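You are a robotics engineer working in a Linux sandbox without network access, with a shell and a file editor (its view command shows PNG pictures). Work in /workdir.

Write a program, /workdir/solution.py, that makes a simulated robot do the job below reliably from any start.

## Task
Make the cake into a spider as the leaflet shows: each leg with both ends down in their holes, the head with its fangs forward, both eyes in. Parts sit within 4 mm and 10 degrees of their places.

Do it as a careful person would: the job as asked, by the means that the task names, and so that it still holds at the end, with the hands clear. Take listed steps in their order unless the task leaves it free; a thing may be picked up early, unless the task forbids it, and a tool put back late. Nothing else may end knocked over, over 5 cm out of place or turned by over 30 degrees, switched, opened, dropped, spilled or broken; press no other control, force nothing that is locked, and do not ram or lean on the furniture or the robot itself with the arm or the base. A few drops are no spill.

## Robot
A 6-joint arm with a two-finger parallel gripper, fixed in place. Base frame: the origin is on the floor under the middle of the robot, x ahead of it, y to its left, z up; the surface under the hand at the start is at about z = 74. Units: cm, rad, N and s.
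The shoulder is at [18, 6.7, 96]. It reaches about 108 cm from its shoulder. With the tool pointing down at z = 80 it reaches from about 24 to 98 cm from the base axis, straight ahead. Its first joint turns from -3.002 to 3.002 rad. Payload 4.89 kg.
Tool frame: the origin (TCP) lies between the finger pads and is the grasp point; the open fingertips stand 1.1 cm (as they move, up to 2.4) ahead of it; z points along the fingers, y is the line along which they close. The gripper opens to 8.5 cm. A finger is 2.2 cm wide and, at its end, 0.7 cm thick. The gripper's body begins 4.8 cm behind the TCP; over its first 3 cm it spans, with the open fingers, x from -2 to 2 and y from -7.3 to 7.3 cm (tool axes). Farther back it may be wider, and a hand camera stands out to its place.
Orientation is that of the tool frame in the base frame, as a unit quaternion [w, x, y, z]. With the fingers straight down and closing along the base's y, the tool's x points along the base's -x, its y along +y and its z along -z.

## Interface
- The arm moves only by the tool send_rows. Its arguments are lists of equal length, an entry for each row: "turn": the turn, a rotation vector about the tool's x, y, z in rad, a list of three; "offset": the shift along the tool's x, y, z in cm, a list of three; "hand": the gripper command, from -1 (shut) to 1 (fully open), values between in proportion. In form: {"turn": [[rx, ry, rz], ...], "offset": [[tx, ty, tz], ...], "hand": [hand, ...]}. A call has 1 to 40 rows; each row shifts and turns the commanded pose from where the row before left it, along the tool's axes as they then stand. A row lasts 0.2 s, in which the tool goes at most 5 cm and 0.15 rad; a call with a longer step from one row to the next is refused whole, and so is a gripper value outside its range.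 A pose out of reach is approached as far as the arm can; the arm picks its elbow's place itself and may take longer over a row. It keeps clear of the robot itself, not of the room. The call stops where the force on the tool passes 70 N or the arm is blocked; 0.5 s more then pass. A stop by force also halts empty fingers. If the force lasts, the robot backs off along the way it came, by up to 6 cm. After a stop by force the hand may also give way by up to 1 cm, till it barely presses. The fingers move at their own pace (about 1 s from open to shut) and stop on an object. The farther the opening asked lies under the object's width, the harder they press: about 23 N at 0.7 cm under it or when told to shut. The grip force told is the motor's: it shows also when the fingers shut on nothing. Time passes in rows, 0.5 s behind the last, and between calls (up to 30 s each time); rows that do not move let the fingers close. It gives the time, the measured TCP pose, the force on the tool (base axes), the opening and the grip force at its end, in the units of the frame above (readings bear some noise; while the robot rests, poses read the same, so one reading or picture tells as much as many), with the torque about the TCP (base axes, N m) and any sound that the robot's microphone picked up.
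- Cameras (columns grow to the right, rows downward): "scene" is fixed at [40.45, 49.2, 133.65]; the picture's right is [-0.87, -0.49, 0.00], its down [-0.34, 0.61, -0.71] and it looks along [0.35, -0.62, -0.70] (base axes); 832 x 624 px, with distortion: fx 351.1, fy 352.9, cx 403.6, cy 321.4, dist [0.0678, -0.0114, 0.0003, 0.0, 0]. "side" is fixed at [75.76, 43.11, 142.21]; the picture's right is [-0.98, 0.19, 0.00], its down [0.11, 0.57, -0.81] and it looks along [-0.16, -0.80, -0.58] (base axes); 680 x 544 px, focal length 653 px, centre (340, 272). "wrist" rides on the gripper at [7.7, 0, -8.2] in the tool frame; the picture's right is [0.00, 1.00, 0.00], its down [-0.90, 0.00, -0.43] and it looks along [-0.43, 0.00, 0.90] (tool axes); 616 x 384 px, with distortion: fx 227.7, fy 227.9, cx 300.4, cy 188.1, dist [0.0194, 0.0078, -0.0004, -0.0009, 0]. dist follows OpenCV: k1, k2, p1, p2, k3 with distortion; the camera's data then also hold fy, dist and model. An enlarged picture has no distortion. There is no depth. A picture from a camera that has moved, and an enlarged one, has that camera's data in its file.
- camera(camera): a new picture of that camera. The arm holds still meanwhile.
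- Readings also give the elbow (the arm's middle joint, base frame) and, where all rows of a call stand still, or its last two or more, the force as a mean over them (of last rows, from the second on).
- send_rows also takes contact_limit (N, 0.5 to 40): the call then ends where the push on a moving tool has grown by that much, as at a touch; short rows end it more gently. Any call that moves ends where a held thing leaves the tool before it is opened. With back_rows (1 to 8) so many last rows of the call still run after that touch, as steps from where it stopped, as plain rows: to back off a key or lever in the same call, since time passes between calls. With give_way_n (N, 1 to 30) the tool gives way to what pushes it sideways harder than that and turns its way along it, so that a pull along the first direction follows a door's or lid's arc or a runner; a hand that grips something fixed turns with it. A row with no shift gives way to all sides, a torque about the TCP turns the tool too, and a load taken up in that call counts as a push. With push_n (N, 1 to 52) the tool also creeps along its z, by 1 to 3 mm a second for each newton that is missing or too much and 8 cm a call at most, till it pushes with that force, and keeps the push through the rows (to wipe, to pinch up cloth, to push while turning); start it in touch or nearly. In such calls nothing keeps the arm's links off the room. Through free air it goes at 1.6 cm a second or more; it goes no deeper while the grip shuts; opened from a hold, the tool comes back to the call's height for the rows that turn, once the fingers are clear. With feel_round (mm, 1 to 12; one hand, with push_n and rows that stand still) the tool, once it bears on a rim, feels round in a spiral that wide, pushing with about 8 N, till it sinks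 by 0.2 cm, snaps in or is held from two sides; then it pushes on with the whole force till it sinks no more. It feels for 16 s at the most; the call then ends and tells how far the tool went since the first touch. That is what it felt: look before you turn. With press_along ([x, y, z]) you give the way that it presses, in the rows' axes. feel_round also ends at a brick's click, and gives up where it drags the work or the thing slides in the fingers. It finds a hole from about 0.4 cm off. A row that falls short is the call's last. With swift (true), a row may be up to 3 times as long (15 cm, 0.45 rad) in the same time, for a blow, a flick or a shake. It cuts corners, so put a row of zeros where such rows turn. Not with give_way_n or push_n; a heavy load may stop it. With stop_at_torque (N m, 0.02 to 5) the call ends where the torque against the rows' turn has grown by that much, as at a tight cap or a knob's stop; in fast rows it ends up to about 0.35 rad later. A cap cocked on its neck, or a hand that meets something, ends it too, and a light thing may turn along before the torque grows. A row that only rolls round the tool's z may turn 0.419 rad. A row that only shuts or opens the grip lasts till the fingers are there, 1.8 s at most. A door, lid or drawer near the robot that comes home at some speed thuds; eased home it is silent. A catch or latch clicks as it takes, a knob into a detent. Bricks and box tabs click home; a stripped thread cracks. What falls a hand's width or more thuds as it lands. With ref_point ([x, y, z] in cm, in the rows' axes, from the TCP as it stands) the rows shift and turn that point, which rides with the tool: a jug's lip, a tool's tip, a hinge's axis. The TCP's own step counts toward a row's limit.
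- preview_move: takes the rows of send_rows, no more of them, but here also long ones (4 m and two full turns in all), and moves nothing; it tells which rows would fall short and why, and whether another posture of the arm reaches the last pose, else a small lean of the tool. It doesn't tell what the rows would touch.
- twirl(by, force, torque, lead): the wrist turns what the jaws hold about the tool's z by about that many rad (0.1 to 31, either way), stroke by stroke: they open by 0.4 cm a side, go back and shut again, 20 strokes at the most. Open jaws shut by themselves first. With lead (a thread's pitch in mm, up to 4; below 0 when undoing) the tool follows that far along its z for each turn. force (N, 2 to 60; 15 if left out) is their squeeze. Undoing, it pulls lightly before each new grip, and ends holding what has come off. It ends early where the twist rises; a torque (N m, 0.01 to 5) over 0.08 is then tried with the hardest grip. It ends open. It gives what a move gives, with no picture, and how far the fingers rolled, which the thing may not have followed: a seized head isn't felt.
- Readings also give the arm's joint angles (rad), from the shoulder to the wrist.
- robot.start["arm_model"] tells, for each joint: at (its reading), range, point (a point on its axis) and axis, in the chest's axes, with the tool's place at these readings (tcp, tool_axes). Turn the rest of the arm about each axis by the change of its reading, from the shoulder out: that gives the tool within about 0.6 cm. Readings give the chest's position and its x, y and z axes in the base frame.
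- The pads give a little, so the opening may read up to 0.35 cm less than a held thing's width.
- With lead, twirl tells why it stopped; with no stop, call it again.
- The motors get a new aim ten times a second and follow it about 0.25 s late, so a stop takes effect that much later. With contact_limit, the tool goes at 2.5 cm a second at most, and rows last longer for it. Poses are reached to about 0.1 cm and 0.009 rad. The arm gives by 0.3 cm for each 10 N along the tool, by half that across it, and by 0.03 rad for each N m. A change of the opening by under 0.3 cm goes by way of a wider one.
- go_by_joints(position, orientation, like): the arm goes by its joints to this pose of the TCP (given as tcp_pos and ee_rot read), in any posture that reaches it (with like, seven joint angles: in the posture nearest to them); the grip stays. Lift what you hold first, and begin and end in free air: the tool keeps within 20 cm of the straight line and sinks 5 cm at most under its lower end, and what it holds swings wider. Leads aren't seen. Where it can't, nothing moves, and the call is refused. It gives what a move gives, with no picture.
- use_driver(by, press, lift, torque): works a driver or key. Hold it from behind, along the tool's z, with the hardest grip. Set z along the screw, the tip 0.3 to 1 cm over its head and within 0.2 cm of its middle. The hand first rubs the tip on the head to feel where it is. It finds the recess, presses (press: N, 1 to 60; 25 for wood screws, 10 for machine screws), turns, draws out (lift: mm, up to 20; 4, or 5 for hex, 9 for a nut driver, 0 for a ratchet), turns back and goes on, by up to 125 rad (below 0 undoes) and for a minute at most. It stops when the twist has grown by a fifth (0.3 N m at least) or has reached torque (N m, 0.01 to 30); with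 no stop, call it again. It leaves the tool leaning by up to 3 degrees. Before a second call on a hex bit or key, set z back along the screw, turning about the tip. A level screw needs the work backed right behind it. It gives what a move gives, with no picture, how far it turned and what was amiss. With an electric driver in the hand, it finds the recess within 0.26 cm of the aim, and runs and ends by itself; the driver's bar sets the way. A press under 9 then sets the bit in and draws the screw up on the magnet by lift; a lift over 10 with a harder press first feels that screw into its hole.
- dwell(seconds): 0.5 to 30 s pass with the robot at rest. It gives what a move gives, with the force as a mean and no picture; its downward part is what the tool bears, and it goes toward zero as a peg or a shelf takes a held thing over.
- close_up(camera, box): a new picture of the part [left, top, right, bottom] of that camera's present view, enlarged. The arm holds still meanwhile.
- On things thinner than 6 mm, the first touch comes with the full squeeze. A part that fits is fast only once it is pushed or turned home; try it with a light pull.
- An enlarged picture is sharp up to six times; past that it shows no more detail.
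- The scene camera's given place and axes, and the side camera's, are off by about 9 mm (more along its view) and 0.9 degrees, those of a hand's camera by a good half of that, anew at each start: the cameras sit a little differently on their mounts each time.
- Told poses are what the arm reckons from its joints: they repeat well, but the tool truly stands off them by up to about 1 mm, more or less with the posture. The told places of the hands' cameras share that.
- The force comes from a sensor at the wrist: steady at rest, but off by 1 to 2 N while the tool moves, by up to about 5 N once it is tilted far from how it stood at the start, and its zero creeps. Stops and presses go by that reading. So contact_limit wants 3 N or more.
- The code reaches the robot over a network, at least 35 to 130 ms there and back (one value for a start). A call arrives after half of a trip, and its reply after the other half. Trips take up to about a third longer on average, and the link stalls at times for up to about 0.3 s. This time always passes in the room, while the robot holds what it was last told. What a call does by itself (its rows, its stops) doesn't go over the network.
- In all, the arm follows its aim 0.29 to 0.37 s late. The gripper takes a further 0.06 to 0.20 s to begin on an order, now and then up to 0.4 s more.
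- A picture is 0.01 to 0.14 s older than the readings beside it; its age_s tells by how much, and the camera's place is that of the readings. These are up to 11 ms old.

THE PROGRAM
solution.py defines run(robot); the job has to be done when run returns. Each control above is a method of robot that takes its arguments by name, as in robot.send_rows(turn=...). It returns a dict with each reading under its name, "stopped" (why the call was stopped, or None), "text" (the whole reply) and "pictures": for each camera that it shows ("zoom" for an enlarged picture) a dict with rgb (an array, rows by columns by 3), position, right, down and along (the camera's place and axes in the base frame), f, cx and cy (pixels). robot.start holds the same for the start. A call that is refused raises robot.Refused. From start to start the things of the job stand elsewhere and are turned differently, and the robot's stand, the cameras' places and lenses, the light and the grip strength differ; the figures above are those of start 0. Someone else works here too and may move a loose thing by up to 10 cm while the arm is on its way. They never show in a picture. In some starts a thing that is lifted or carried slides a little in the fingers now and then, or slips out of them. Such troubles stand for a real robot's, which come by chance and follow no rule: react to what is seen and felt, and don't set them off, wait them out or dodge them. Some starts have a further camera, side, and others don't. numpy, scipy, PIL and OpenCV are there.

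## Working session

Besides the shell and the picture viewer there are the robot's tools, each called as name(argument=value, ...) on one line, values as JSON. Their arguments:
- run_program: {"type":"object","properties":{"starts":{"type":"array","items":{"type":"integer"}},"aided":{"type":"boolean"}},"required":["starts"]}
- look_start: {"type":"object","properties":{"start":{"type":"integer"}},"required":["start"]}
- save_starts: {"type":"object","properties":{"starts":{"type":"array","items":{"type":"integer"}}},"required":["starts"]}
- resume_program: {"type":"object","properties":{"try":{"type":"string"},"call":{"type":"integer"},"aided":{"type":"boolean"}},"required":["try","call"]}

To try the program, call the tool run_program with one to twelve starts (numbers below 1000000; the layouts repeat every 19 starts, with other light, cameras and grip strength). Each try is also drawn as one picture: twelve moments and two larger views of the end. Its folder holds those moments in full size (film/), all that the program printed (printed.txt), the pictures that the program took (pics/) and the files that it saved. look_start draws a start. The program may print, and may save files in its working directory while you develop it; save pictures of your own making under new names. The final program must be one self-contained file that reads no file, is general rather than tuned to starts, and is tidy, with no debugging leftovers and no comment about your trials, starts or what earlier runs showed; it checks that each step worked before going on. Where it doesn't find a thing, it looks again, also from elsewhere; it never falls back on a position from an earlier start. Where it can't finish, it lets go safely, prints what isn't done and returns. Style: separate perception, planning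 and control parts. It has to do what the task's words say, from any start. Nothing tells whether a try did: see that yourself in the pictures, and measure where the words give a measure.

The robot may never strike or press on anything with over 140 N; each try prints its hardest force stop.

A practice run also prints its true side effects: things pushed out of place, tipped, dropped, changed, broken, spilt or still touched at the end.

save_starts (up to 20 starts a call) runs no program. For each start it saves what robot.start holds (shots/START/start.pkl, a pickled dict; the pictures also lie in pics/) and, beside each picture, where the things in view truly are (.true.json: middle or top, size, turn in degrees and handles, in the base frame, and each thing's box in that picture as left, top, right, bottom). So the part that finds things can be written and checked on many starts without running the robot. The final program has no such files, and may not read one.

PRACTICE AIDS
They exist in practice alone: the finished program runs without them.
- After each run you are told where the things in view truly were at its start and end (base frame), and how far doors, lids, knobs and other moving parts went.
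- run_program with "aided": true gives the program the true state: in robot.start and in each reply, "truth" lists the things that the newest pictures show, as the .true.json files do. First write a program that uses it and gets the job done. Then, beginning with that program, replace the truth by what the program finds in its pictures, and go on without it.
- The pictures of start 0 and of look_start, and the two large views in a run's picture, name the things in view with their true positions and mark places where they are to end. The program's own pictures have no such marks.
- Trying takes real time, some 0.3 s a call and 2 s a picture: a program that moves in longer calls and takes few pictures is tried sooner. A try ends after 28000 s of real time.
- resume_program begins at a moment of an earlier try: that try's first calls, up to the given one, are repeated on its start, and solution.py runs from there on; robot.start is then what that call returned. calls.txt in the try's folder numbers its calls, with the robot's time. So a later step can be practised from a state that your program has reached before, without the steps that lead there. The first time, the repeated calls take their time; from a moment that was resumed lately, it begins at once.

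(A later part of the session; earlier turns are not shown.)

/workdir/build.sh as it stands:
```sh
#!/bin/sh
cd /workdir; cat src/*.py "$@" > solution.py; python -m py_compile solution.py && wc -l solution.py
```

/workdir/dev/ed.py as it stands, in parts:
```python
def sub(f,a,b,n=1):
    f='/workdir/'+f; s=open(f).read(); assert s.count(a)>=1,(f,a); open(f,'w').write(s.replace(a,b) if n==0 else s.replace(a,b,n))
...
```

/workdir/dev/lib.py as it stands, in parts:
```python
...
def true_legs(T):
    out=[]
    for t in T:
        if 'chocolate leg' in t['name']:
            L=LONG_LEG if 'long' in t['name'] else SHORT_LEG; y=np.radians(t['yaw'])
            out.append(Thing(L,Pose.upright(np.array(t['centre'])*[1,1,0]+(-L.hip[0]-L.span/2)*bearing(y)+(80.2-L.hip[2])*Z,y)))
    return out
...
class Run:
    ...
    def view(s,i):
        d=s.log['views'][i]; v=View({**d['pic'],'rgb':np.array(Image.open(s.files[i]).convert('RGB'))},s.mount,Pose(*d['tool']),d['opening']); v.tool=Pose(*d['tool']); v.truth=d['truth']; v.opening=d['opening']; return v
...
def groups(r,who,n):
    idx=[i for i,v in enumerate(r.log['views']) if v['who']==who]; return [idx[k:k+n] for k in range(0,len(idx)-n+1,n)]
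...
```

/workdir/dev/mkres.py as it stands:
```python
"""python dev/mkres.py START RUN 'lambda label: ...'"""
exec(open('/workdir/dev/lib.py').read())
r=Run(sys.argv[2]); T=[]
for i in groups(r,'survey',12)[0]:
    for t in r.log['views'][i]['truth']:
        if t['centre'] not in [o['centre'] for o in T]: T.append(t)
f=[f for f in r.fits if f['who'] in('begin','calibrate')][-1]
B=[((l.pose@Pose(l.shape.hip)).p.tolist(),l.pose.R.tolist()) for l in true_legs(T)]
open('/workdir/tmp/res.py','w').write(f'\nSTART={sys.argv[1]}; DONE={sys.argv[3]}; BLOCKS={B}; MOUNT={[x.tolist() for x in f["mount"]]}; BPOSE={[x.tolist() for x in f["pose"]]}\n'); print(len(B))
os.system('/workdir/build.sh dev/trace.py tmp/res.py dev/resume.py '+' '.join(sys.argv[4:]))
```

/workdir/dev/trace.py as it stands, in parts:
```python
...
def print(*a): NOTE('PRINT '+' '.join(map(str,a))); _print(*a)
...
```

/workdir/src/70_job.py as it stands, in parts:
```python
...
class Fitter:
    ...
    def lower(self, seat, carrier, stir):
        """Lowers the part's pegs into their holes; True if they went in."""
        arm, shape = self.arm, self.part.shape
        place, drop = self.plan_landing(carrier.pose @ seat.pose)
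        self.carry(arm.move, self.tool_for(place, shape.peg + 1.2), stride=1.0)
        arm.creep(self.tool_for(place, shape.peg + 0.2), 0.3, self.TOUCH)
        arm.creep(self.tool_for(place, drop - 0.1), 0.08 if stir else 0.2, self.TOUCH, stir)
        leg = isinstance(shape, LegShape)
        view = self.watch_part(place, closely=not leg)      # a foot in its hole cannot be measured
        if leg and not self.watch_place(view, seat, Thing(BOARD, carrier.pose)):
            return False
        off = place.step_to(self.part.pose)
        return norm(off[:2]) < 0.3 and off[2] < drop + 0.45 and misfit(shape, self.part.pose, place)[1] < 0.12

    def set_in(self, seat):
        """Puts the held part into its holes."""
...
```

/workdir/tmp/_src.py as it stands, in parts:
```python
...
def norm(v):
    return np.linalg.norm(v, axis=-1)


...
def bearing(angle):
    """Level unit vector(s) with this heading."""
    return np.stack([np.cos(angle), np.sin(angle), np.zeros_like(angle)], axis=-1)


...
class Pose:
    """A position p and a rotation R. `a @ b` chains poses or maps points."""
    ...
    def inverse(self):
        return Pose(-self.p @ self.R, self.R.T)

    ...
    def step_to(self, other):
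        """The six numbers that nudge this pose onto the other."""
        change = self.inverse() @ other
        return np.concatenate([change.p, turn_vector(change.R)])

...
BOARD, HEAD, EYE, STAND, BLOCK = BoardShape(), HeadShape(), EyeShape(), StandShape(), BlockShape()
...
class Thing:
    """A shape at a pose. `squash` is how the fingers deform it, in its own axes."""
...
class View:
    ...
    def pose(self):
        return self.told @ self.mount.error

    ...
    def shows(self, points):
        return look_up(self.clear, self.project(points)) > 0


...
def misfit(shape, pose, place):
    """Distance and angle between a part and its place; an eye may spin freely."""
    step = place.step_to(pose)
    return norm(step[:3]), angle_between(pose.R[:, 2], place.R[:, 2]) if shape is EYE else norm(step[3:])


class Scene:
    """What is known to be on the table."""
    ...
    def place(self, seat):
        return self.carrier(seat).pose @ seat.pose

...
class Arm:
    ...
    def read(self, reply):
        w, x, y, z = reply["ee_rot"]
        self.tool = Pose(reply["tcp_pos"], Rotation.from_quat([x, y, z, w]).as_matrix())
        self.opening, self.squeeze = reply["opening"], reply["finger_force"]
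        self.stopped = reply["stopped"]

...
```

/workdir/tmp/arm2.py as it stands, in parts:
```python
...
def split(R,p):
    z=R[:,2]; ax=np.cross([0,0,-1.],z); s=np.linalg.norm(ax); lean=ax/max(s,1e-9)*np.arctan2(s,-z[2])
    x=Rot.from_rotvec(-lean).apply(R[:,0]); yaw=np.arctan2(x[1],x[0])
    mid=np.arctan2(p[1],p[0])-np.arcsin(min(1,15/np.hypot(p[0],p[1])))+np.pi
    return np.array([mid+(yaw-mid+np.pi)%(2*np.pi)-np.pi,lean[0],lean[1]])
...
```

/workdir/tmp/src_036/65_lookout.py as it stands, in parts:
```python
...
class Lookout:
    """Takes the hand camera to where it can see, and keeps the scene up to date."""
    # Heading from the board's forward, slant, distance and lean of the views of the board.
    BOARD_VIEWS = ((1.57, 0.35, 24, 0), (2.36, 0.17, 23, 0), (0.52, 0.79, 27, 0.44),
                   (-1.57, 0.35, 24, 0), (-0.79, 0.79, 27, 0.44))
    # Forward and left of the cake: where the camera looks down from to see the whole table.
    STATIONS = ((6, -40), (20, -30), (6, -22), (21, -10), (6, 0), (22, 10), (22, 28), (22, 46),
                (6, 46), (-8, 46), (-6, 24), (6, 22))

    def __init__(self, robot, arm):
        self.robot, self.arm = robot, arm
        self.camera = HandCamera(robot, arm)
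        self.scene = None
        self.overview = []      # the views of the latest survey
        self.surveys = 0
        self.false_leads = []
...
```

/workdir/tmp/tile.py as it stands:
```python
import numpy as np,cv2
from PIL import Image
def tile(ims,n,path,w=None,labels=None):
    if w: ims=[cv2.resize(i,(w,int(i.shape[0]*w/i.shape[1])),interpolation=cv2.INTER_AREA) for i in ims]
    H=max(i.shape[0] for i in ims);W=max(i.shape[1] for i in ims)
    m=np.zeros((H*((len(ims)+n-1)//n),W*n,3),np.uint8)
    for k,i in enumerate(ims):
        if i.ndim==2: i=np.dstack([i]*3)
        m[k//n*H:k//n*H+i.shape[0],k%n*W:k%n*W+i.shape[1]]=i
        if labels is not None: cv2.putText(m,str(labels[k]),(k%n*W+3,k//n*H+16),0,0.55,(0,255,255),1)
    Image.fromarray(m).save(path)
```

View /workdir/tmp/a.png

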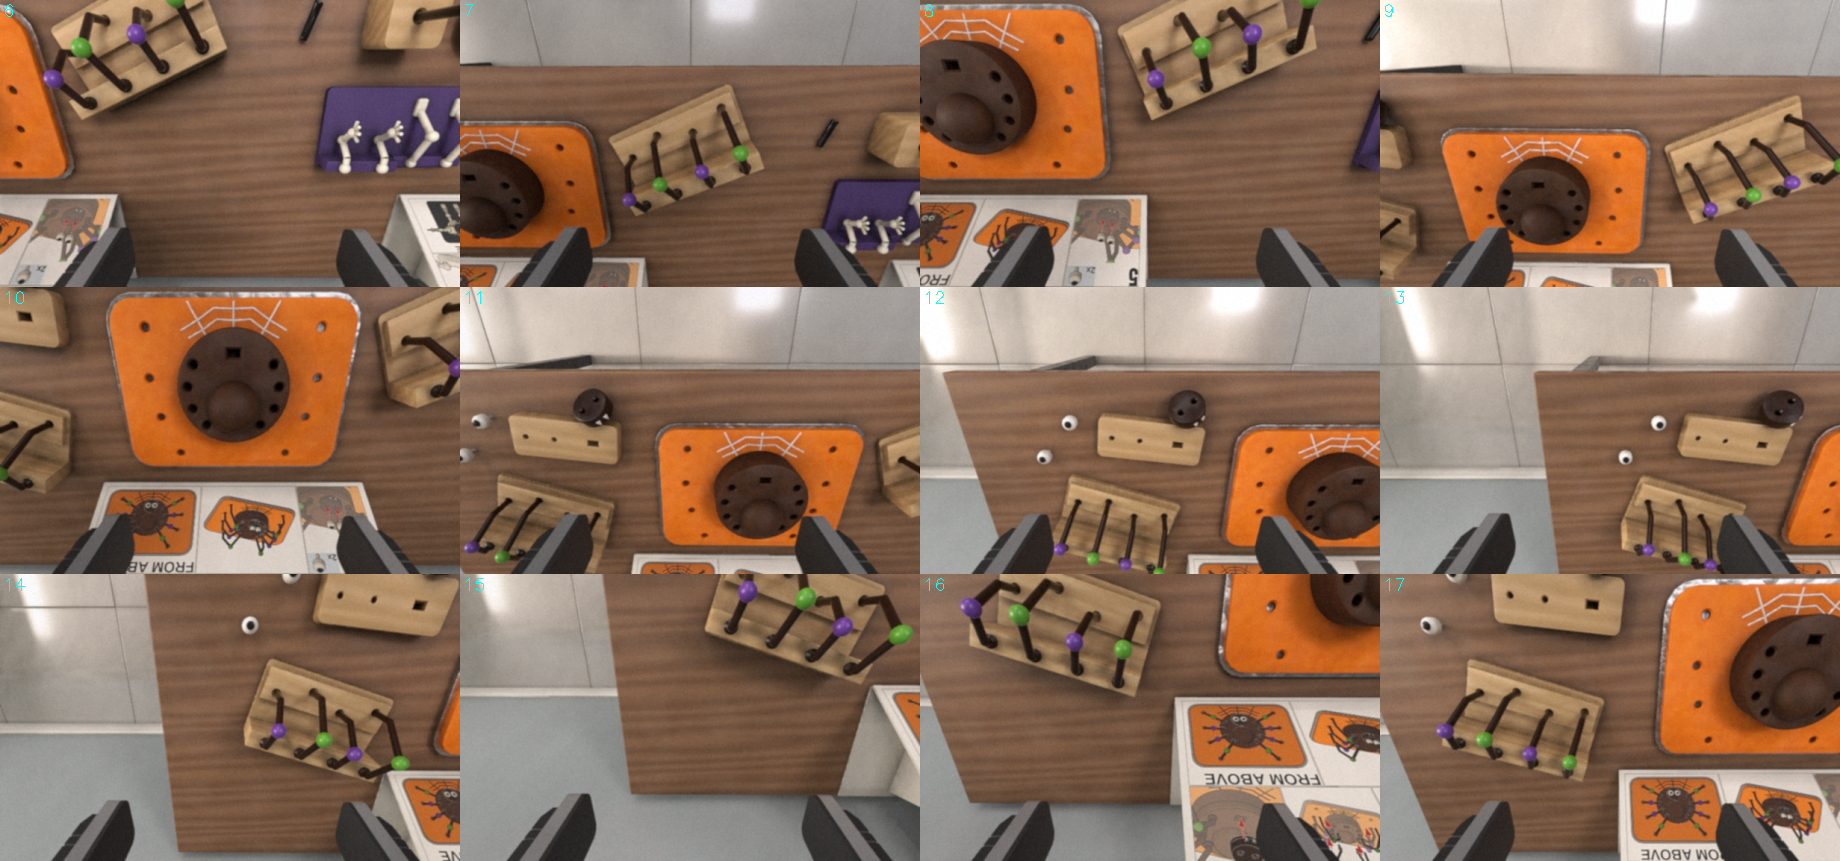

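```bash
cd /workdir && cat > dev/t_cover.py <<'E'
exec(open('/workdir/dev/lib.py').read())
seen=set(); P=[]
for d in sorted(glob.glob('/workdir/runs/03[679]_start*')):
    s=int(d.split('start')[1])
    if s%19 in seen: continue
    seen.add(s%19); r=Run(d.split('/')[-1]); G=groups(r,'survey',12)[0]; vs=[r.view(i) for i in G]; T=[]
    st=Scene(Thing(BOARD,Pose(*[f for f in r.fits if f['who']=='calibrate'][-1]['pose']))).station
    for v in vs:
        for t in v.truth:
            if t['centre'] not in [o['centre'] for o in T]: T.append(t)
    pts=[('leg',l.pose.p) for l in true_legs(T)]+[(t['name'][-4:],np.array(t['centre'])) for t in T if t['name'] in('sugar eye','chocolate spider head')]
    out=[]
    for n,p in pts:
        ring=p+1.2*bearing(np.arange(6.)); c=[i for i,v in enumerate(vs) if v.shows(ring).all()]; q=(st.inverse()@p)[:2]; P.append((n,*q))
        if len(c)<3: out.append(f'{n}{q.round()}{c}')
    print(s%19,len(pts),*out)
for n in('leg','head',' eye'):
    a=np.array([p[1:] for p in P if p[0]==n]); print(n,a[a[:,1]>0].min(0),a[a[:,1]>0].max(0), *( (a[a[:,1]<0].min(0),a[a[:,1]<0].max(0)) if (a[:,1]<0).any() else ()))
E
python dev/t_cover.py
```

```text
14 11
15 11
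16 11
17 11
18 11
0 11
1 11 leg[  2. -42.][0, 2]
2 11
3 11
9 11
11 11
4 11
5 11
6 11
7 11 leg[  9. -35.][1, 3]
8 11 leg[ -4. -41.][0, 2]
10 11
12 11
13 11
leg [-12.236  20.219] [-1.512 41.038] [-11.92  -41.794] [  9.391 -21.584]
head [-18.49   20.219] [15.236 49.441]
 eye [-14.296  13.132] [16.378 47.353]
```

```bash
cd /workdir && python - <<'E'
import sys; sys.path.insert(0,'dev')
from ed import *
sub('src/65_lookout.py','''    STATIONS = ((6, -40), (20, -30), (6, -22), (21, -10), (6, 0), (22, 10), (22, 28), (22, 46),
                (6, 46), (-8, 46), (-6, 24), (6, 22))''','''    STATIONS = ((6, -40), (18, -44), (20, -30), (6, -22), (21, -10), (6, 0), (22, 10), (22, 28), (22, 46),
                (6, 46), (-8, 46), (-6, 24), (6, 22))''')
sub('src/70_job.py','''        off = place.step_to(self.part.pose)
        return norm(off[:2]) < 0.3 and off[2] < drop + 0.45 and misfit(shape, self.part.pose, place)[1] < 0.12
''','''        off = place.step_to(self.part.pose)
        highest = drop + (0.2 if leg else 0.45)             # a leg may stick short of the bottom
        return norm(off[:2]) < 0.3 and off[2] < highest and misfit(shape, self.part.pose, place)[1] < 0.12
''')
E
python dev/mkres.py 61 037_start61 'lambda l: l!="right eye"'; grep -n "" runs/037_start61/calls.txt | sed -n 338,347p; grep -c . runs/037_start61/calls.txt; python - <<'E'
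exec(open('/workdir/dev/lib.py').read())
r=Run('037_start61'); print([(i,v['who'],v['call']) for i,v in enumerate(r.log['views']) if 102<=i<=106])
E
```

```text
1928 solution.py
8
338:338 687.1 s send_rows
339:339 687.1 s close_up
340:340 689.2 s send_rows
341:341 689.3 s close_up
342:342 691.9 s send_rows
343:343 693.9 s send_rows
344:344 696.6 s send_rows
345:345 696.7 s close_up
346:346 698.4 s send_rows
347:347 700.9 s send_rows
579
[(102, 'watch_part', 341), (103, 'watch_part', 345), (104, 'inspect', 349), (105, 'inspect', 351), (106, 'inspect', 354)]
```

resume_program(try="runs/037_start61", call=349, aided=true)

```text
start 61: the program ran to its end; ended at 1014 s after 127 calls; force stops 0; side effects: none; picture: runs/040_start61/film.png
truly, at the start (base frame, cm): long chocolate leg middle [89.3, -3.9, 80.2], turned 126.0 degrees; short chocolate leg middle [85.9, -7.4, 79.6], turned 126.0 degrees; long chocolate leg middle [81.5, -9.6, 80.2], turned 126.0 degrees; short chocolate leg middle [78.1, -13.0, 79.6], turned 126.0 degrees; long chocolate leg middle [52.9, -50.3, 80.2], turned 136.0 degrees; short chocolate leg middle [50.2, -54.3, 79.6], turned 136.0 degrees; long chocolate leg middle [46.3, -57.2, 80.2], turned 136.0 degrees; short chocolate leg middle [43.5, -61.2, 79.6], turned 136.0 degrees; chocolate spider head middle [38.1, -40.0, 75.7], turned 43.0 degrees; sugar eye middle [31.2, -64.8, 75.5], turned 5.0 degrees; sugar eye middle [34.5, -56.7, 75.5], turned 25.0 degrees; cake board middle [64.5, -33.3, 78.4], turned -135.0 degrees; drying block middle [83.2, -7.8, 77.1], turned -144.0 degrees
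truly, at the end (base frame, cm): long chocolate leg middle [65.6, -23.9, 80.2], turned 77.0 degrees; short chocolate leg middle [68.9, -26.4, 79.6], turned 49.0 degrees; long chocolate leg middle [72.4, -33.6, 80.2], turned -6.0 degrees; short chocolate leg middle [71.1, -29.6, 79.6], turned 22.0 degrees; long chocolate leg middle [64.7, -41.2, 80.2], turned -83.0 degrees; short chocolate leg middle [60.8, -40.0, 79.6], turned -110.0 degrees; long chocolate leg middle [55.1, -34.5, 80.2], turned -167.0 degrees; short chocolate leg middle [57.6, -37.7, 79.6], turned -139.0 degrees; chocolate spider head middle [60.8, -29.6, 80.6], turned -135.0 degrees; sugar eye middle [59.8, -30.4, 82.8], turned 41.0 degrees; sugar eye middle [61.5, -28.7, 82.8], turned 20.0 degrees; cake board middle [64.5, -33.3, 78.4], turned -135.0 degrees; leaflet middle [80.9, -49.9, 87.3], turned -136.0 degrees; drying block middle [83.2, -7.8, 77.1], turned -144.0 degrees; drying block middle [47.6, -55.2, 77.1], turned -134.0 degrees; topper stand middle [32.2, -47.5, 75.1], turned -138.0 degrees
The spider is complete.
```

```bash
cd /workdir && python dev/brief.py '040_start61' | cut -c1-200
```

```text
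##### 040_start61
  survey 0 legs; eye [ 38.5 -50.3 75.1] t123 stand=True
  inspect: eye [ 38.46 -50.32  75.18] t129
  NOTE bare v19 [ 28. -67.  74.] True
SE t789 c43 L2: F0.30 h62 h95
  inspect: eye [ 28.46 -66.37  74.98] t95
  NOTE bare v26 [ 28. -67.  74.] True
SE t878 c72 L57: F0.62 h75 h82
  inspect: eye [ 28.48 -66.5   75.95] t0
RE t947 c99 L0: F0.68 h89 h97 h92 h86 OKd0.3
  PRINT The spider is complete.
  end t=1014.0 cpu=63
```

```bash
cd /workdir && cp -r src tmp/src_040 && ./build.sh && awk 'length>120 {print FNR": "$0}' solution.py; grep -n -i -E "truth|open\(|pickle|debug|trace|start [0-9]|trial|earlier run|TODO" solution.py; md5sum solution.py; tail -15 solution.py
```

```text
1816 solution.py
2781eddd91f8b40b31710788c572372b  solution.py
                print(f"{seat.label}: {trouble}")
                self.failures[seat.label] += 1
                stock_known = False
                self.recover()


def run(robot):
    try:
        job = Job(robot)
    except Trouble as trouble:
        print(f"Nothing is done: {trouble}")
        return
    job.work()
    undone = [seat.label for seat in job.scene.open_seats()]
    print("Not done: " + ", ".join(undone) if undone else "The spider is complete.")
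```

run_program(starts=[100,101,102,103,104,105,106,107,108,109,110,111], aided=false)

```text
start 100: the program ran to its end; ended at 823 s after 386 calls; force stops 0; side effects: none; picture: runs/041_start100/film.png
truly, at the start (base frame, cm): long chocolate leg middle [78.2, -25.0, 80.2], turned 172.0 degrees; short chocolate leg middle [78.3, -29.9, 79.6], turned 172.0 degrees; long chocolate leg middle [76.8, -34.5, 80.2], turned 172.0 degrees; short chocolate leg middle [76.9, -39.4, 79.6], turned 172.0 degrees; long chocolate leg middle [42.9, -68.3, 80.2], turned 140.0 degrees; short chocolate leg middle [40.4, -72.5, 79.6], turned 140.0 degrees; long chocolate leg middle [36.7, -75.6, 80.2], turned 140.0 degrees; short chocolate leg middle [34.3, -79.8, 79.6], turned 140.0 degrees; chocolate spider head middle [16.9, -74.9, 75.9], turned -162.0 degrees; sugar eye middle [23.7, -87.5, 75.5], turned -117.0 degrees; sugar eye middle [35.5, -59.8, 75.5], turned -15.0 degrees; cake board middle [53.9, -51.0, 78.4], turned -135.0 degrees; topper stand middle [26.2, -64.3, 75.1], turned -135.0 degrees; drying block middle [37.9, -73.5, 77.1], turned -130.0 degrees
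truly, at the end (base frame, cm): long chocolate leg middle [55.0, -41.6, 80.2], turned 77.0 degrees; short chocolate leg middle [58.3, -44.1, 79.6], turned 48.0 degrees; long chocolate leg middle [61.8, -51.2, 80.2], turned -7.0 degrees; short chocolate leg middle [60.5, -47.3, 79.6], turned 21.0 degrees; long chocolate leg middle [54.1, -58.9, 80.2], turned -83.0 degrees; short chocolate leg middle [50.2, -57.7, 79.6], turned -110.0 degrees; long chocolate leg middle [44.5, -52.2, 80.2], turned -167.0 degrees; short chocolate leg middle [47.0, -55.4, 79.6], turned -139.0 degrees; chocolate spider head middle [50.2, -47.3, 80.6], turned -136.0 degrees; sugar eye middle [50.9, -46.4, 82.8], turned -138.0 degrees; sugar eye middle [49.2, -48.1, 82.8], turned 66.0 degrees; cake board middle [53.9, -51.0, 78.4], turned -135.0 degrees; leaflet middle [71.0, -68.1, 87.3], turned -135.0 degrees; drying block middle [76.7, -32.1, 77.1], turned -98.0 degrees; drying block middle [37.9, -73.5, 77.1], turned -130.0 degrees; topper stand middle [26.2, -64.3, 75.1], turned -135.0 degrees
left eye: the eye is no longer where it was
The spider is complete.

start 101: the program ran to its end; ended at 677 s after 330 calls; force stops 0; side effects: none; picture: runs/041_start101/film.png
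truly, at the start (base frame, cm): long chocolate leg middle [91.3, -6.1, 80.2], turned 121.0 degrees; short chocolate leg middle [87.6, -9.3, 79.6], turned 121.0 degrees; long chocolate leg middle [83.1, -11.1, 80.2], turned 121.0 degrees; short chocolate leg middle [79.4, -14.2, 79.6], turned 121.0 degrees; long chocolate leg middle [55.4, -55.3, 80.2], turned 139.0 degrees; short chocolate leg middle [52.8, -59.4, 79.6], turned 139.0 degrees; long chocolate leg middle [49.0, -62.5, 80.2], turned 139.0 degrees; short chocolate leg middle [46.5, -66.6, 79.6], turned 139.0 degrees; chocolate spider head middle [33.8, -71.5, 75.9], turned 66.0 degrees; sugar eye middle [37.7, -43.8, 75.5], turned 68.0 degrees; sugar eye middle [47.0, -41.4, 75.5], turned 136.0 degrees; drying block middle [84.9, -9.4, 77.1], turned -149.0 degrees
truly, at the end (base frame, cm): long chocolate leg middle [69.1, -27.4, 80.2], turned 77.0 degrees; short chocolate leg middle [72.4, -30.0, 79.6], turned 49.0 degrees; long chocolate leg middle [75.9, -37.1, 80.2], turned -7.0 degrees; short chocolate leg middle [74.7, -33.2, 79.6], turned 21.0 degrees; long chocolate leg middle [68.3, -44.8, 80.2], turned -83.0 degrees; short chocolate leg middle [64.3, -43.5, 79.6], turned -111.0 degrees; long chocolate leg middle [58.6, -38.0, 80.2], turned -168.0 degrees; short chocolate leg middle [61.2, -41.3, 79.6], turned -139.0 degrees; chocolate spider head middle [64.4, -33.1, 80.6], turned -136.0 degrees; sugar eye middle [65.0, -32.1, 82.8], turned 145.0 degrees; sugar eye middle [63.4, -33.7, 82.8], turned 150.0 degrees; cake board middle [68.0, -36.9, 78.4], turned -135.0 degrees; leaflet middle [88.2, -50.7, 87.3], turned -135.0 degrees; drying block middle [84.9, -9.4, 77.1], turned -149.0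 degrees; drying block middle [50.3, -60.4, 77.1], turned -131.0 degrees; topper stand middle [40.3, -50.2, 75.1], turned -135.0 degrees
The spider is complete.

start 102: the program ran to its end; ended at 688 s after 349 calls; force stops 0; side effects: none; picture: runs/041_start102/film.png
truly, at the start (base frame, cm): long chocolate leg middle [68.0, -8.3, 80.2], turned 159.0 degrees; short chocolate leg middle [67.0, -13.1, 79.6], turned 159.0 degrees; long chocolate leg middle [64.5, -17.2, 80.2], turned 159.0 degrees; short chocolate leg middle [63.5, -22.0, 79.6], turned 159.0 degrees; long chocolate leg middle [36.7, -65.2, 80.2], turned 117.0 degrees; short chocolate leg middle [32.8, -68.1, 79.6], turned 117.0 degrees; long chocolate leg middle [28.2, -69.6, 80.2], turned 117.0 degrees; short chocolate leg middle [24.3, -72.5, 79.6], turned 117.0 degrees; chocolate spider head middle [24.3, -47.2, 75.7], turned 83.0 degrees; sugar eye middle [14.3, -66.8, 75.5], turned 37.0 degrees; sugar eye middle [13.7, -59.8, 75.5], turned -128.0 degrees; cake board middle [50.3, -40.4, 78.4], turned -135.0 degrees; drying block middle [65.0, -14.9, 77.1], turned -111.0 degrees; leaflet middle [67.4, -57.5, 87.3], turned -135.0 degrees
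truly, at the end (base frame, cm): long chocolate leg middle [51.4, -31.0, 80.2], turned 77.0 degrees; short chocolate leg middle [57.0, -36.7, 79.6], turned 21.0 degrees; long chocolate leg middle [58.3, -40.6, 80.2], turned -7.0 degrees; short chocolate leg middle [43.5, -44.9, 79.6], turned -140.0 degrees; long chocolate leg middle [50.6, -48.3, 80.2], turned -83.0 degrees; short chocolate leg middle [46.6, -47.1, 79.6], turned -111.0 degrees; long chocolate leg middle [40.9, -41.7, 80.2], turned -167.0 degrees; short chocolate leg middle [54.8, -33.6, 79.6], turned 48.0 degrees; chocolate spider head middle [46.6, -36.8, 80.6], turned -136.0 degrees; sugar eye middle [47.3, -35.9, 82.8], turned 146.0 degrees; sugar eye middle [45.7, -37.5, 82.8], turned -93.0 degrees; cake board middle [50.3, -40.4, 78.4], turned -135.0 degrees; leaflet middle [67.4, -57.5, 87.3], turned -135.0 degrees; drying block middle [65.0, -14.9, 77.1], turned -111.0 degrees; topper stand middle [23.7, -53.8, 75.1], turned -141.0 degrees; drying block middle [30.1, -68.1, 77.1], turned -153.0 degrees
The spider is complete.

start 103: the program ran to its end; ended at 690 s after 348 calls; force stops 0; side effects: none; picture: runs/041_start103/film.png
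truly, at the start (base frame, cm): long chocolate leg middle [95.2, -13.5, 80.2], turned 167.0 degrees; short chocolate leg middle [94.9, -18.4, 79.6], turned 167.0 degrees; long chocolate leg middle [93.0, -22.9, 80.2], turned 167.0 degrees; short chocolate leg middle [92.7, -27.7, 79.6], turned 167.0 degrees; long chocolate leg middle [53.7, -59.9, 80.2], turned 140.0 degrees; short chocolate leg middle [51.2, -64.1, 79.6], turned 140.0 degrees; long chocolate leg middle [47.5, -67.2, 80.2], turned 140.0 degrees; short chocolate leg middle [45.1, -71.4, 79.6], turned 140.0 degrees; chocolate spider head middle [23.0, -68.9, 75.9], turned 63.0 degrees; sugar eye middle [34.6, -71.8, 75.5], turned 30.0 degrees; sugar eye middle [40.9, -43.4, 75.5], turned -15.0 degrees; topper stand middle [36.8, -53.7, 75.1], turned -135.0 degrees; cake board middle [64.5, -40.4, 78.4], turned -135.0 degrees; drying block middle [48.7, -65.1, 77.1], turned -130.0 degrees; leaflet middle [81.6, -57.5, 87.3], turned -135.0 degrees
truly, at the end (base frame, cm): long chocolate leg middle [65.6, -31.0, 80.2], turned 77.0 degrees; short chocolate leg middle [69.0, -33.5, 79.6], turned 48.0 degrees; long chocolate leg middle [72.4, -40.7, 80.2], turned -7.0 degrees; short chocolate leg middle [71.1, -36.7, 79.6], turned 22.0 degrees; long chocolate leg middle [64.7, -48.3, 80.2], turned -84.0 degrees; short chocolate leg middle [60.8, -47.1, 79.6], turned -112.0 degrees; long chocolate leg middle [55.0, -41.5, 80.2], turned -167.0 degrees; short chocolate leg middle [57.6, -44.9, 79.6], turned -140.0 degrees; chocolate spider head middle [60.8, -36.8, 80.6], turned -136.0 degrees; sugar eye middle [61.5, -35.9, 82.8], turned 118.0 degrees; sugar eye middle [59.8, -37.5, 82.8], turned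 -4.0 degrees; cake board middle [64.5, -40.4, 78.4], turned -135.0 degrees; leaflet middle [81.6, -57.5, 87.3], turned -135.0 degrees; drying block middle [93.1, -20.5, 77.1], turned -103.0 degrees; drying block middle [48.7, -65.1, 77.1], turned -130.0 degrees; topper stand middle [36.8, -53.7, 75.1], turned -135.0 degrees
The spider is complete.

start 104: the program ran to its end; ended at 685 s after 351 calls; force stops 0; side effects: none; picture: runs/041_start104/film.png
truly, at the start (base frame, cm): long chocolate leg middle [84.2, 6.8, 80.2], turned 144.0 degrees; short chocolate leg middle [82.0, 2.4, 79.6], turned 144.0 degrees; long chocolate leg middle [78.6, -1.0, 80.2], turned 144.0 degrees; short chocolate leg middle [76.4, -5.3, 79.6], turned 144.0 degrees; long chocolate leg middle [43.7, -42.9, 80.2], turned 138.0 degrees; short chocolate leg middle [41.0, -47.0, 79.6], turned 138.0 degrees; long chocolate leg middle [37.2, -50.0, 80.2], turned 138.0 degrees; short chocolate leg middle [34.6, -54.1, 79.6], turned 138.0 degrees; chocolate spider head middle [50.2, -58.0, 75.9], turned -173.0 degrees; sugar eye middle [33.9, -28.8, 75.5], turned 126.0 degrees; sugar eye middle [40.9, -60.7, 75.5], turned 25.0 degrees; topper stand middle [33.2, -36.1, 75.1], turned -135.0 degrees; drying block middle [38.5, -47.9, 77.1], turned -132.0 degrees
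truly, at the end (base frame, cm): long chocolate leg middle [62.1, -13.3, 80.2], turned 78.0 degrees; short chocolate leg middle [67.6, -19.1, 79.6], turned 22.0 degrees; long chocolate leg middle [68.8, -23.0, 80.2], turned -6.0 degrees; short chocolate leg middle [54.1, -27.2, 79.6], turned -138.0 degrees; long chocolate leg middle [61.2, -30.7, 80.2], turned -83.0 degrees; short chocolate leg middle [57.2, -29.4, 79.6], turned -111.0 degrees; long chocolate leg middle [51.5, -23.9, 80.2], turned -167.0 degrees; short chocolate leg middle [65.4, -15.9, 79.6], turned 49.0 degrees; chocolate spider head middle [57.3, -19.0, 80.6], turned -137.0 degrees; sugar eye middle [56.3, -19.6, 82.8], turned 155.0 degrees; sugar eye middle [57.9, -18.1, 82.8], turned -49.0 degrees; cake board middle [61.0, -22.8, 78.4], turned -135.0 degrees; leaflet middle [76.5, -40.9, 87.3], turned -137.0 degrees; drying block middle [79.6, 1.2, 77.1], turned -126.0 degrees; topper stand middle [33.2, -36.1, 75.1], turned -135.0 degrees; drying block middle [38.5, -47.9, 77.1], turned -132.0 degrees
The spider is complete.

start 105: the program ran to its end; ended at 671 s after 332 calls; force stops 0; side effects: none; picture: runs/041_start105/film.png
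truly, at the start (base frame, cm): long chocolate leg middle [82.4, -2.0, 80.2], turned 155.0 degrees; short chocolate leg middle [81.1, -6.7, 79.6], turned 155.0 degrees; long chocolate leg middle [78.3, -10.7, 80.2], turned 155.0 degrees; short chocolate leg middle [77.0, -15.4, 79.6], turned 155.0 degrees; long chocolate leg middle [48.6, -51.4, 80.2], turned 119.0 degrees; short chocolate leg middle [44.8, -54.5, 79.6], turned 119.0 degrees; long chocolate leg middle [40.2, -56.1, 80.2], turned 119.0 degrees; short chocolate leg middle [36.4, -59.1, 79.6], turned 119.0 degrees; chocolate spider head middle [28.5, -39.7, 75.9], turned 118.0 degrees; sugar eye middle [42.8, -37.8, 75.5], turned -54.0 degrees; sugar eye middle [24.3, -48.9, 75.5], turned 24.0 degrees; topper stand middle [33.2, -43.1, 75.1], turned -135.0 degrees; drying block middle [42.1, -54.6, 77.1], turned -151.0 degrees; cake board middle [61.0, -29.8, 78.4], turned -135.0 degrees
truly, at the end (base frame, cm): long chocolate leg middle [62.0, -20.3, 80.2], turned 77.0 degrees; short chocolate leg middle [65.3, -22.9, 79.6], turned 49.0 degrees; long chocolate leg middle [68.9, -30.0, 80.2], turned -7.0 degrees; short chocolate leg middle [67.6, -26.1, 79.6], turned 20.0 degrees; long chocolate leg middle [61.2, -37.7, 80.2], turned -83.0 degrees; short chocolate leg middle [57.2, -36.5, 79.6], turned -111.0 degrees; long chocolate leg middle [51.5, -31.0, 80.2], turned -167.0 degrees; short chocolate leg middle [54.1, -34.2, 79.6], turned -138.0 degrees; chocolate spider head middle [57.2, -26.1, 80.6], turned -136.0 degrees; sugar eye middle [56.3, -26.8, 82.8], turned -65.0 degrees; sugar eye middle [57.9, -25.1, 82.8], turned -178.0 degrees; cake board middle [61.0, -29.8, 78.4], turned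 -135.0 degrees; leaflet middle [78.0, -47.0, 87.3], turned -134.0 degrees; drying block middle [79.0, -8.3, 77.1], turned -115.0 degrees; topper stand middle [33.2, -43.1, 75.1], turned -135.0 degrees; drying block middle [42.1, -54.6, 77.1], turned -151.0 degrees
The spider is complete.

start 106: the program ran to its end; ended at 1281 s after 646 calls; force stops 0; side effects: none; picture: runs/041_start106/film.png
truly, at the start (base frame, cm): long chocolate leg middle [86.9, -8.4, 80.2], turned 111.0 degrees; short chocolate leg middle [82.7, -10.8, 79.6], turned 111.0 degrees; long chocolate leg middle [78.0, -11.8, 80.2], turned 111.0 degrees; short chocolate leg middle [73.8, -14.2, 79.6], turned 111.0 degrees; long chocolate leg middle [49.5, -57.0, 80.2], turned 141.0 degrees; short chocolate leg middle [47.0, -61.3, 79.6], turned 141.0 degrees; long chocolate leg middle [43.4, -64.5, 80.2], turned 141.0 degrees; short chocolate leg middle [41.0, -68.7, 79.6], turned 141.0 degrees; chocolate spider head middle [20.4, -60.9, 75.9], turned -107.0 degrees; sugar eye middle [38.0, -74.2, 75.5], turned -146.0 degrees; sugar eye middle [43.9, -53.1, 75.0], turned 43.0 degrees; cake board middle [61.0, -36.9, 78.4], turned -135.0 degrees; drying block middle [80.0, -10.5, 77.1], turned -159.0 degrees
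truly, at the end (base frame, cm): long chocolate leg middle [62.1, -27.5, 80.2], turned 77.0 degrees; short chocolate leg middle [65.4, -30.0, 79.6], turned 49.0 degrees; long chocolate leg middle [68.9, -37.1, 80.2], turned -7.0 degrees; short chocolate leg middle [67.6, -33.2, 79.6], turned 21.0 degrees; long chocolate leg middle [61.2, -44.8, 80.2], turned -83.0 degrees; short chocolate leg middle [57.3, -43.5, 79.6], turned -112.0 degrees; long chocolate leg middle [51.5, -38.0, 80.2], turned -167.0 degrees; short chocolate leg middle [54.1, -41.3, 79.6], turned -139.0 degrees; chocolate spider head middle [57.3, -33.2, 80.6], turned -137.0 degrees; sugar eye middle [56.3, -33.8, 82.8], turned -56.0 degrees; sugar eye middle [58.0, -32.3, 82.8], turned -149.0 degrees; cake board middle [61.0, -36.9, 78.4], turned -135.0 degrees; drying block middle [80.0, -10.5, 77.1], turned -159.0 degrees; leaflet middle [83.5, -47.8, 87.3], turned -133.0 degrees; topper stand middle [35.7, -47.9, 75.1], turned -108.0 degrees; drying block middle [44.6, -62.3, 77.1], turned -129.0 degrees
head: the head is no longer where it was
right eye: the eye is not in the fingers
right eye: no eye to take
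right eye: no eye where it was seen
right eye: no eye where it was seen
right eye: no eye where it was seen
right eye: no eye to take
right eye: no eye to take
right eye: no eye to take
Not done: right eye

start 107: the program ran to its end; ended at 680 s after 337 calls; force stops 0; side effects: none; picture: runs/041_start107/film.png
truly, at the start (base frame, cm): long chocolate leg middle [90.3, -12.7, 80.2], turned 102.0 degrees; short chocolate leg middle [85.8, -14.6, 79.6], turned 102.0 degrees; long chocolate leg middle [80.9, -14.8, 80.2], turned 102.0 degrees; short chocolate leg middle [76.4, -16.6, 79.6], turned 102.0 degrees; long chocolate leg middle [49.6, -55.8, 80.2], turned 142.0 degrees; short chocolate leg middle [47.2, -60.1, 79.6], turned 142.0 degrees; long chocolate leg middle [43.6, -63.4, 80.2], turned 142.0 degrees; short chocolate leg middle [41.3, -67.6, 79.6], turned 142.0 degrees; chocolate spider head middle [27.2, -68.7, 75.9], turned -121.0 degrees; sugar eye middle [35.9, -71.8, 75.5], turned 68.0 degrees; sugar eye middle [27.7, -46.0, 75.5], turned -100.0 degrees; topper stand middle [33.2, -50.2, 75.1], turned -135.0 degrees; drying block middle [44.8, -61.2, 77.1], turned -128.0 degrees
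truly, at the end (base frame, cm): long chocolate leg middle [62.1, -27.5, 80.2], turned 77.0 degrees; short chocolate leg middle [65.3, -30.0, 79.6], turned 49.0 degrees; long chocolate leg middle [68.9, -37.2, 80.2], turned -7.0 degrees; short chocolate leg middle [67.6, -33.2, 79.6], turned 21.0 degrees; long chocolate leg middle [61.2, -44.8, 80.2], turned -83.0 degrees; short chocolate leg middle [57.2, -43.5, 79.6], turned -112.0 degrees; long chocolate leg middle [51.5, -38.0, 80.2], turned -167.0 degrees; short chocolate leg middle [54.1, -41.3, 79.6], turned -139.0 degrees; chocolate spider head middle [57.3, -33.2, 80.6], turned -137.0 degrees; sugar eye middle [58.0, -32.2, 82.8], turned 131.0 degrees; sugar eye middle [56.3, -33.9, 82.8], turned -76.0 degrees; cake board middle [61.0, -36.9, 78.4], turned -135.0 degrees; leaflet middle [78.0, -54.0, 87.3], turned -135.0 degrees; drying block middle [83.1, -13.9, 77.1], turned -168.0 degrees; drying block middle [44.8, -61.2, 77.1], turned -128.0 degrees; topper stand middle [33.2, -50.2, 75.1], turned -135.0 degrees
The spider is complete.

start 108: the program ran to its end; ended at 683 s after 337 calls; force stops 0; side effects: none; picture: runs/041_start108/film.png
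truly, at the start (base frame, cm): long chocolate leg middle [78.0, -9.7, 80.2], turned 161.0 degrees; short chocolate leg middle [77.1, -14.5, 79.6], turned 161.0 degrees; long chocolate leg middle [74.8, -18.7, 80.2], turned 161.0 degrees; short chocolate leg middle [73.9, -23.5, 79.6], turned 161.0 degrees; long chocolate leg middle [41.2, -57.7, 80.2], turned 138.0 degrees; short chocolate leg middle [38.6, -61.8, 79.6], turned 138.0 degrees; long chocolate leg middle [34.9, -64.9, 80.2], turned 138.0 degrees; short chocolate leg middle [32.3, -69.0, 79.6], turned 138.0 degrees; chocolate spider head middle [29.4, -51.6, 76.7], turned -142.0 degrees; sugar eye middle [34.0, -79.1, 75.5], turned 36.0 degrees; sugar eye middle [32.0, -43.1, 75.5], turned -160.0 degrees; topper stand middle [26.2, -54.0, 75.1], turned -142.0 degrees; drying block middle [36.1, -62.8, 77.1], turned -132.0 degrees
truly, at the end (base frame, cm): long chocolate leg middle [58.6, -31.0, 80.2], turned 77.0 degrees; short chocolate leg middle [61.8, -33.5, 79.6], turned 49.0 degrees; long chocolate leg middle [65.3, -40.7, 80.2], turned -7.0 degrees; short chocolate leg middle [64.1, -36.7, 79.6], turned 20.0 degrees; long chocolate leg middle [57.7, -48.3, 80.2], turned -83.0 degrees; short chocolate leg middle [53.7, -47.1, 79.6], turned -111.0 degrees; long chocolate leg middle [48.0, -41.5, 80.2], turned -167.0 degrees; short chocolate leg middle [50.6, -44.8, 79.6], turned -139.0 degrees; chocolate spider head middle [53.7, -36.7, 80.6], turned -135.0 degrees; sugar eye middle [54.4, -35.7, 82.8], turned -20.0 degrees; sugar eye middle [52.8, -37.4, 82.8], turned -141.0 degrees; cake board middle [57.4, -40.4, 78.4], turned -135.0 degrees; leaflet middle [74.5, -57.5, 87.3], turned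 -135.0 degrees; drying block middle [75.1, -16.3, 77.1], turned -109.0 degrees; drying block middle [36.1, -62.8, 77.1], turned -132.0 degrees; topper stand middle [26.2, -54.0, 75.1], turned -142.0 degrees
The spider is complete.

start 109: the program ran to its end; ended at 686 s after 331 calls; force stops 0; side effects: none; picture: runs/041_start109/film.png
truly, at the start (base frame, cm): long chocolate leg middle [69.1, -8.7, 80.2], turned 166.0 degrees; short chocolate leg middle [68.7, -13.5, 79.6], turned 166.0 degrees; long chocolate leg middle [66.7, -17.9, 80.2], turned 166.0 degrees; short chocolate leg middle [66.2, -22.8, 79.6], turned 166.0 degrees; long chocolate leg middle [34.2, -58.6, 80.2], turned 127.0 degrees; short chocolate leg middle [30.8, -62.2, 79.6], turned 127.0 degrees; long chocolate leg middle [26.5, -64.4, 80.2], turned 127.0 degrees; short chocolate leg middle [23.2, -67.9, 79.6], turned 127.0 degrees; chocolate spider head middle [20.9, -53.0, 76.7], turned -138.0 degrees; sugar eye middle [14.4, -46.4, 75.5], turned 115.0 degrees; sugar eye middle [29.7, -45.7, 75.5], turned 133.0 degrees; cake board middle [46.8, -36.9, 78.4], turned -135.0 degrees; topper stand middle [18.0, -55.7, 75.1], turned -138.0 degrees; drying block middle [28.2, -62.6, 77.1], turned -143.0 degrees; leaflet middle [65.7, -51.8, 87.3], turned -134.0 degrees
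truly, at the end (base frame, cm): long chocolate leg middle [47.9, -27.5, 80.2], turned 77.0 degrees; short chocolate leg middle [51.2, -30.0, 79.6], turned 49.0 degrees; long chocolate leg middle [54.8, -37.2, 80.2], turned -7.0 degrees; short chocolate leg middle [53.4, -33.2, 79.6], turned 21.0 degrees; long chocolate leg middle [47.0, -44.8, 80.2], turned -83.0 degrees; short chocolate leg middle [43.1, -43.5, 79.6], turned -112.0 degrees; long chocolate leg middle [37.4, -38.0, 80.2], turned -167.0 degrees; short chocolate leg middle [39.9, -41.3, 79.6], turned -139.0 degrees; chocolate spider head middle [43.1, -33.2, 80.6], turned -135.0 degrees; sugar eye middle [43.8, -32.2, 82.8], turned 45.0 degrees; sugar eye middle [42.2, -33.8, 82.8], turned 160.0 degrees; cake board middle [46.8, -36.9, 78.4], turned -135.0 degrees; leaflet middle [65.7, -51.8, 87.3], turned -134.0 degrees; drying block middle [66.8, -15.5, 77.1], turned -105.0 degrees; drying block middle [28.2, -62.6, 77.1], turned -143.0 degrees; topper stand middle [18.0, -55.7, 75.1], turned -138.0 degrees
The spider is complete.

start 110: the program ran to its end; ended at 676 s after 329 calls; force stops 0; side effects: none; picture: runs/041_start110/film.png
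truly, at the start (base frame, cm): long chocolate leg middle [84.5, -18.0, 80.2], turned 160.0 degrees; short chocolate leg middle [83.6, -22.7, 79.6], turned 160.0 degrees; long chocolate leg middle [81.2, -27.0, 80.2], turned 160.0 degrees; short chocolate leg middle [80.2, -31.7, 79.6], turned 160.0 degrees; long chocolate leg middle [45.6, -65.9, 80.2], turned 132.0 degrees; short chocolate leg middle [42.6, -69.7, 79.6], turned 132.0 degrees; long chocolate leg middle [38.5, -72.3, 80.2], turned 132.0 degrees; short chocolate leg middle [35.5, -76.2, 79.6], turned 132.0 degrees; chocolate spider head middle [29.4, -59.7, 76.7], turned -117.0 degrees; sugar eye middle [45.1, -77.6, 75.5], turned 133.0 degrees; sugar eye middle [36.3, -45.0, 75.5], turned 65.0 degrees; topper stand middle [27.6, -63.3, 75.1], turned -117.0 degrees
truly, at the end (base frame, cm): long chocolate leg middle [58.5, -38.0, 80.2], turned 77.0 degrees; short chocolate leg middle [61.8, -40.6, 79.6], turned 49.0 degrees; long chocolate leg middle [65.3, -47.7, 80.2], turned -7.0 degrees; short chocolate leg middle [64.1, -43.8, 79.6], turned 22.0 degrees; long chocolate leg middle [57.6, -55.4, 80.2], turned -83.0 degrees; short chocolate leg middle [53.7, -54.1, 79.6], turned -111.0 degrees; long chocolate leg middle [48.0, -48.6, 80.2], turned -167.0 degrees; short chocolate leg middle [50.6, -51.9, 79.6], turned -139.0 degrees; chocolate spider head middle [53.7, -43.8, 80.6], turned -136.0 degrees; sugar eye middle [54.3, -42.9, 82.8], turned 67.0 degrees; sugar eye middle [52.7, -44.5, 82.8], turned 70.0 degrees; cake board middle [57.4, -47.5, 78.4], turned -135.0 degrees; leaflet middle [81.1, -57.0, 87.3], turned -134.0 degrees; drying block middle [81.6, -24.6, 77.1], turned -110.0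 degrees; drying block middle [40.0, -70.4, 77.1], turned -138.0 degrees; topper stand middle [27.6, -63.3, 75.1], turned -117.0 degrees
The spider is complete.

start 111: the program ran to its end; ended at 673 s after 331 calls; force stops 0; side effects: none; picture: runs/041_start111/film.png
truly, at the start (base frame, cm): long chocolate leg middle [87.6, 7.1, 80.2], turned 168.0 degrees; short chocolate leg middle [87.4, 2.2, 79.6], turned 168.0 degrees; long chocolate leg middle [85.5, -2.3, 80.2], turned 168.0 degrees; short chocolate leg middle [85.3, -7.1, 79.6], turned 168.0 degrees; long chocolate leg middle [51.3, -45.3, 80.2], turned 132.0 degrees; short chocolate leg middle [48.3, -49.1, 79.6], turned 132.0 degrees; long chocolate leg middle [44.1, -51.7, 80.2], turned 132.0 degrees; short chocolate leg middle [41.1, -55.5, 79.6], turned 132.0 degrees; chocolate spider head middle [27.6, -53.1, 75.9], turned -141.0 degrees; sugar eye middle [49.2, -60.0, 75.5], turned 121.0 degrees; sugar eye middle [42.9, -24.0, 75.5], turned -12.0 degrees; cake board middle [64.5, -26.3, 78.4], turned -135.0 degrees; topper stand middle [36.8, -39.6, 75.1], turned -135.0 degrees; drying block middle [45.6, -49.8, 77.1], turned -138.0 degrees; leaflet middle [85.1, -39.4, 87.3], turned -136.0 degrees
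truly, at the end (base frame, cm): long chocolate leg middle [65.6, -16.9, 80.2], turned 76.0 degrees; short chocolate leg middle [68.9, -19.4, 79.6], turned 48.0 degrees; long chocolate leg middle [72.4, -26.5, 80.2], turned -7.0 degrees; short chocolate leg middle [71.1, -22.6, 79.6], turned 20.0 degrees; long chocolate leg middle [64.7, -34.2, 80.2], turned -83.0 degrees; short chocolate leg middle [60.8, -32.9, 79.6], turned -111.0 degrees; long chocolate leg middle [55.1, -27.5, 80.2], turned -167.0 degrees; short chocolate leg middle [57.6, -30.7, 79.6], turned -139.0 degrees; chocolate spider head middle [60.8, -22.5, 80.6], turned -135.0 degrees; sugar eye middle [61.5, -21.6, 82.8], turned -160.0 degrees; sugar eye middle [59.9, -23.2, 82.8], turned 2.0 degrees; cake board middle [64.5, -26.3, 78.4], turned -135.0 degrees; leaflet middle [85.1, -39.4, 87.3], turned -136.0 degrees; drying block middle [85.6, 0.2, 77.1], turned -102.0 degrees; topper stand middle [36.8, -39.6, 75.1], turned -135.0 degrees; drying block middle [45.6, -49.8, 77.1], turned -138.0 degrees
The spider is complete.
```

```bash
cd /workdir && ls runs/041_start106 runs/041_start106/film; ls runs/041_start106/pics | grep png | wc -l; ls runs/041_start106/pics | grep png | sed -n 95,150p | tr '\n' ' '; sed -n 355,365p runs/041_start106/calls.txt; cat runs/041_start106/printed.txt
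```

```text
runs/041_start106:
calls.txt
film
film.png
pics
printed.txt
solution.py

runs/041_start106/film:
00_0s.png
01_42s.png
02_93s.png
03_156s.png
04_218s.png
05_307s.png
06_425s.png
07_595s.png
08_779s.png
09_963s.png
10_1129s.png
11_1281s.png
232
340_zoom.png 342_zoom.png 344_zoom.png 347_zoom.png 349_zoom.png 352_zoom.png 354_zoom.png 356_zoom.png 360_zoom.png 364_zoom.png 374_zoom.png 376_zoom.png 378_zoom.png 382_zoom.png 387_zoom.png 389_zoom.png 392_zoom.png 394_zoom.png 397_zoom.png 407_zoom.png 409_zoom.png 415_zoom.png 418_zoom.png 421_zoom.png 423_zoom.png 433_zoom.png 436_zoom.png 438_zoom.png 442_zoom.png 466_zoom.png 468_zoom.png 470_zoom.png 473_zoom.png 475_zoom.png 477_zoom.png 479_zoom.png 481_zoom.png 483_zoom.png 485_zoom.png 487_zoom.png 489_zoom.png 491_zoom.png 494_zoom.png 496_zoom.png 498_zoom.png 500_zoom.png 503_zoom.png 505_zoom.png 507_zoom.png 509_zoom.png 511_zoom.png 513_zoom.png 515_zoom.png 517_zoom.png 519_zoom.png 521_zoom.png 355 705.4 s send_rows
356 706.3 s send_rows
357 707.2 s send_rows
358 708.1 s send_rows
359 710.5 s send_rows
360 710.6 s close_up
361 716.4 s send_rows
362 716.4 s close_up
363 718.0 s send_rows
364 724.2 s send_rows
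365 725.5 s send_rows
head: the head is no longer where it was
right eye: the eye is not in the fingers
right eye: no eye to take
right eye: no eye where it was seen
right eye: no eye where it was seen
right eye: no eye where it was seen
right eye: no eye to take
right eye: no eye to take
right eye: no eye to take
Not done: right eye
```

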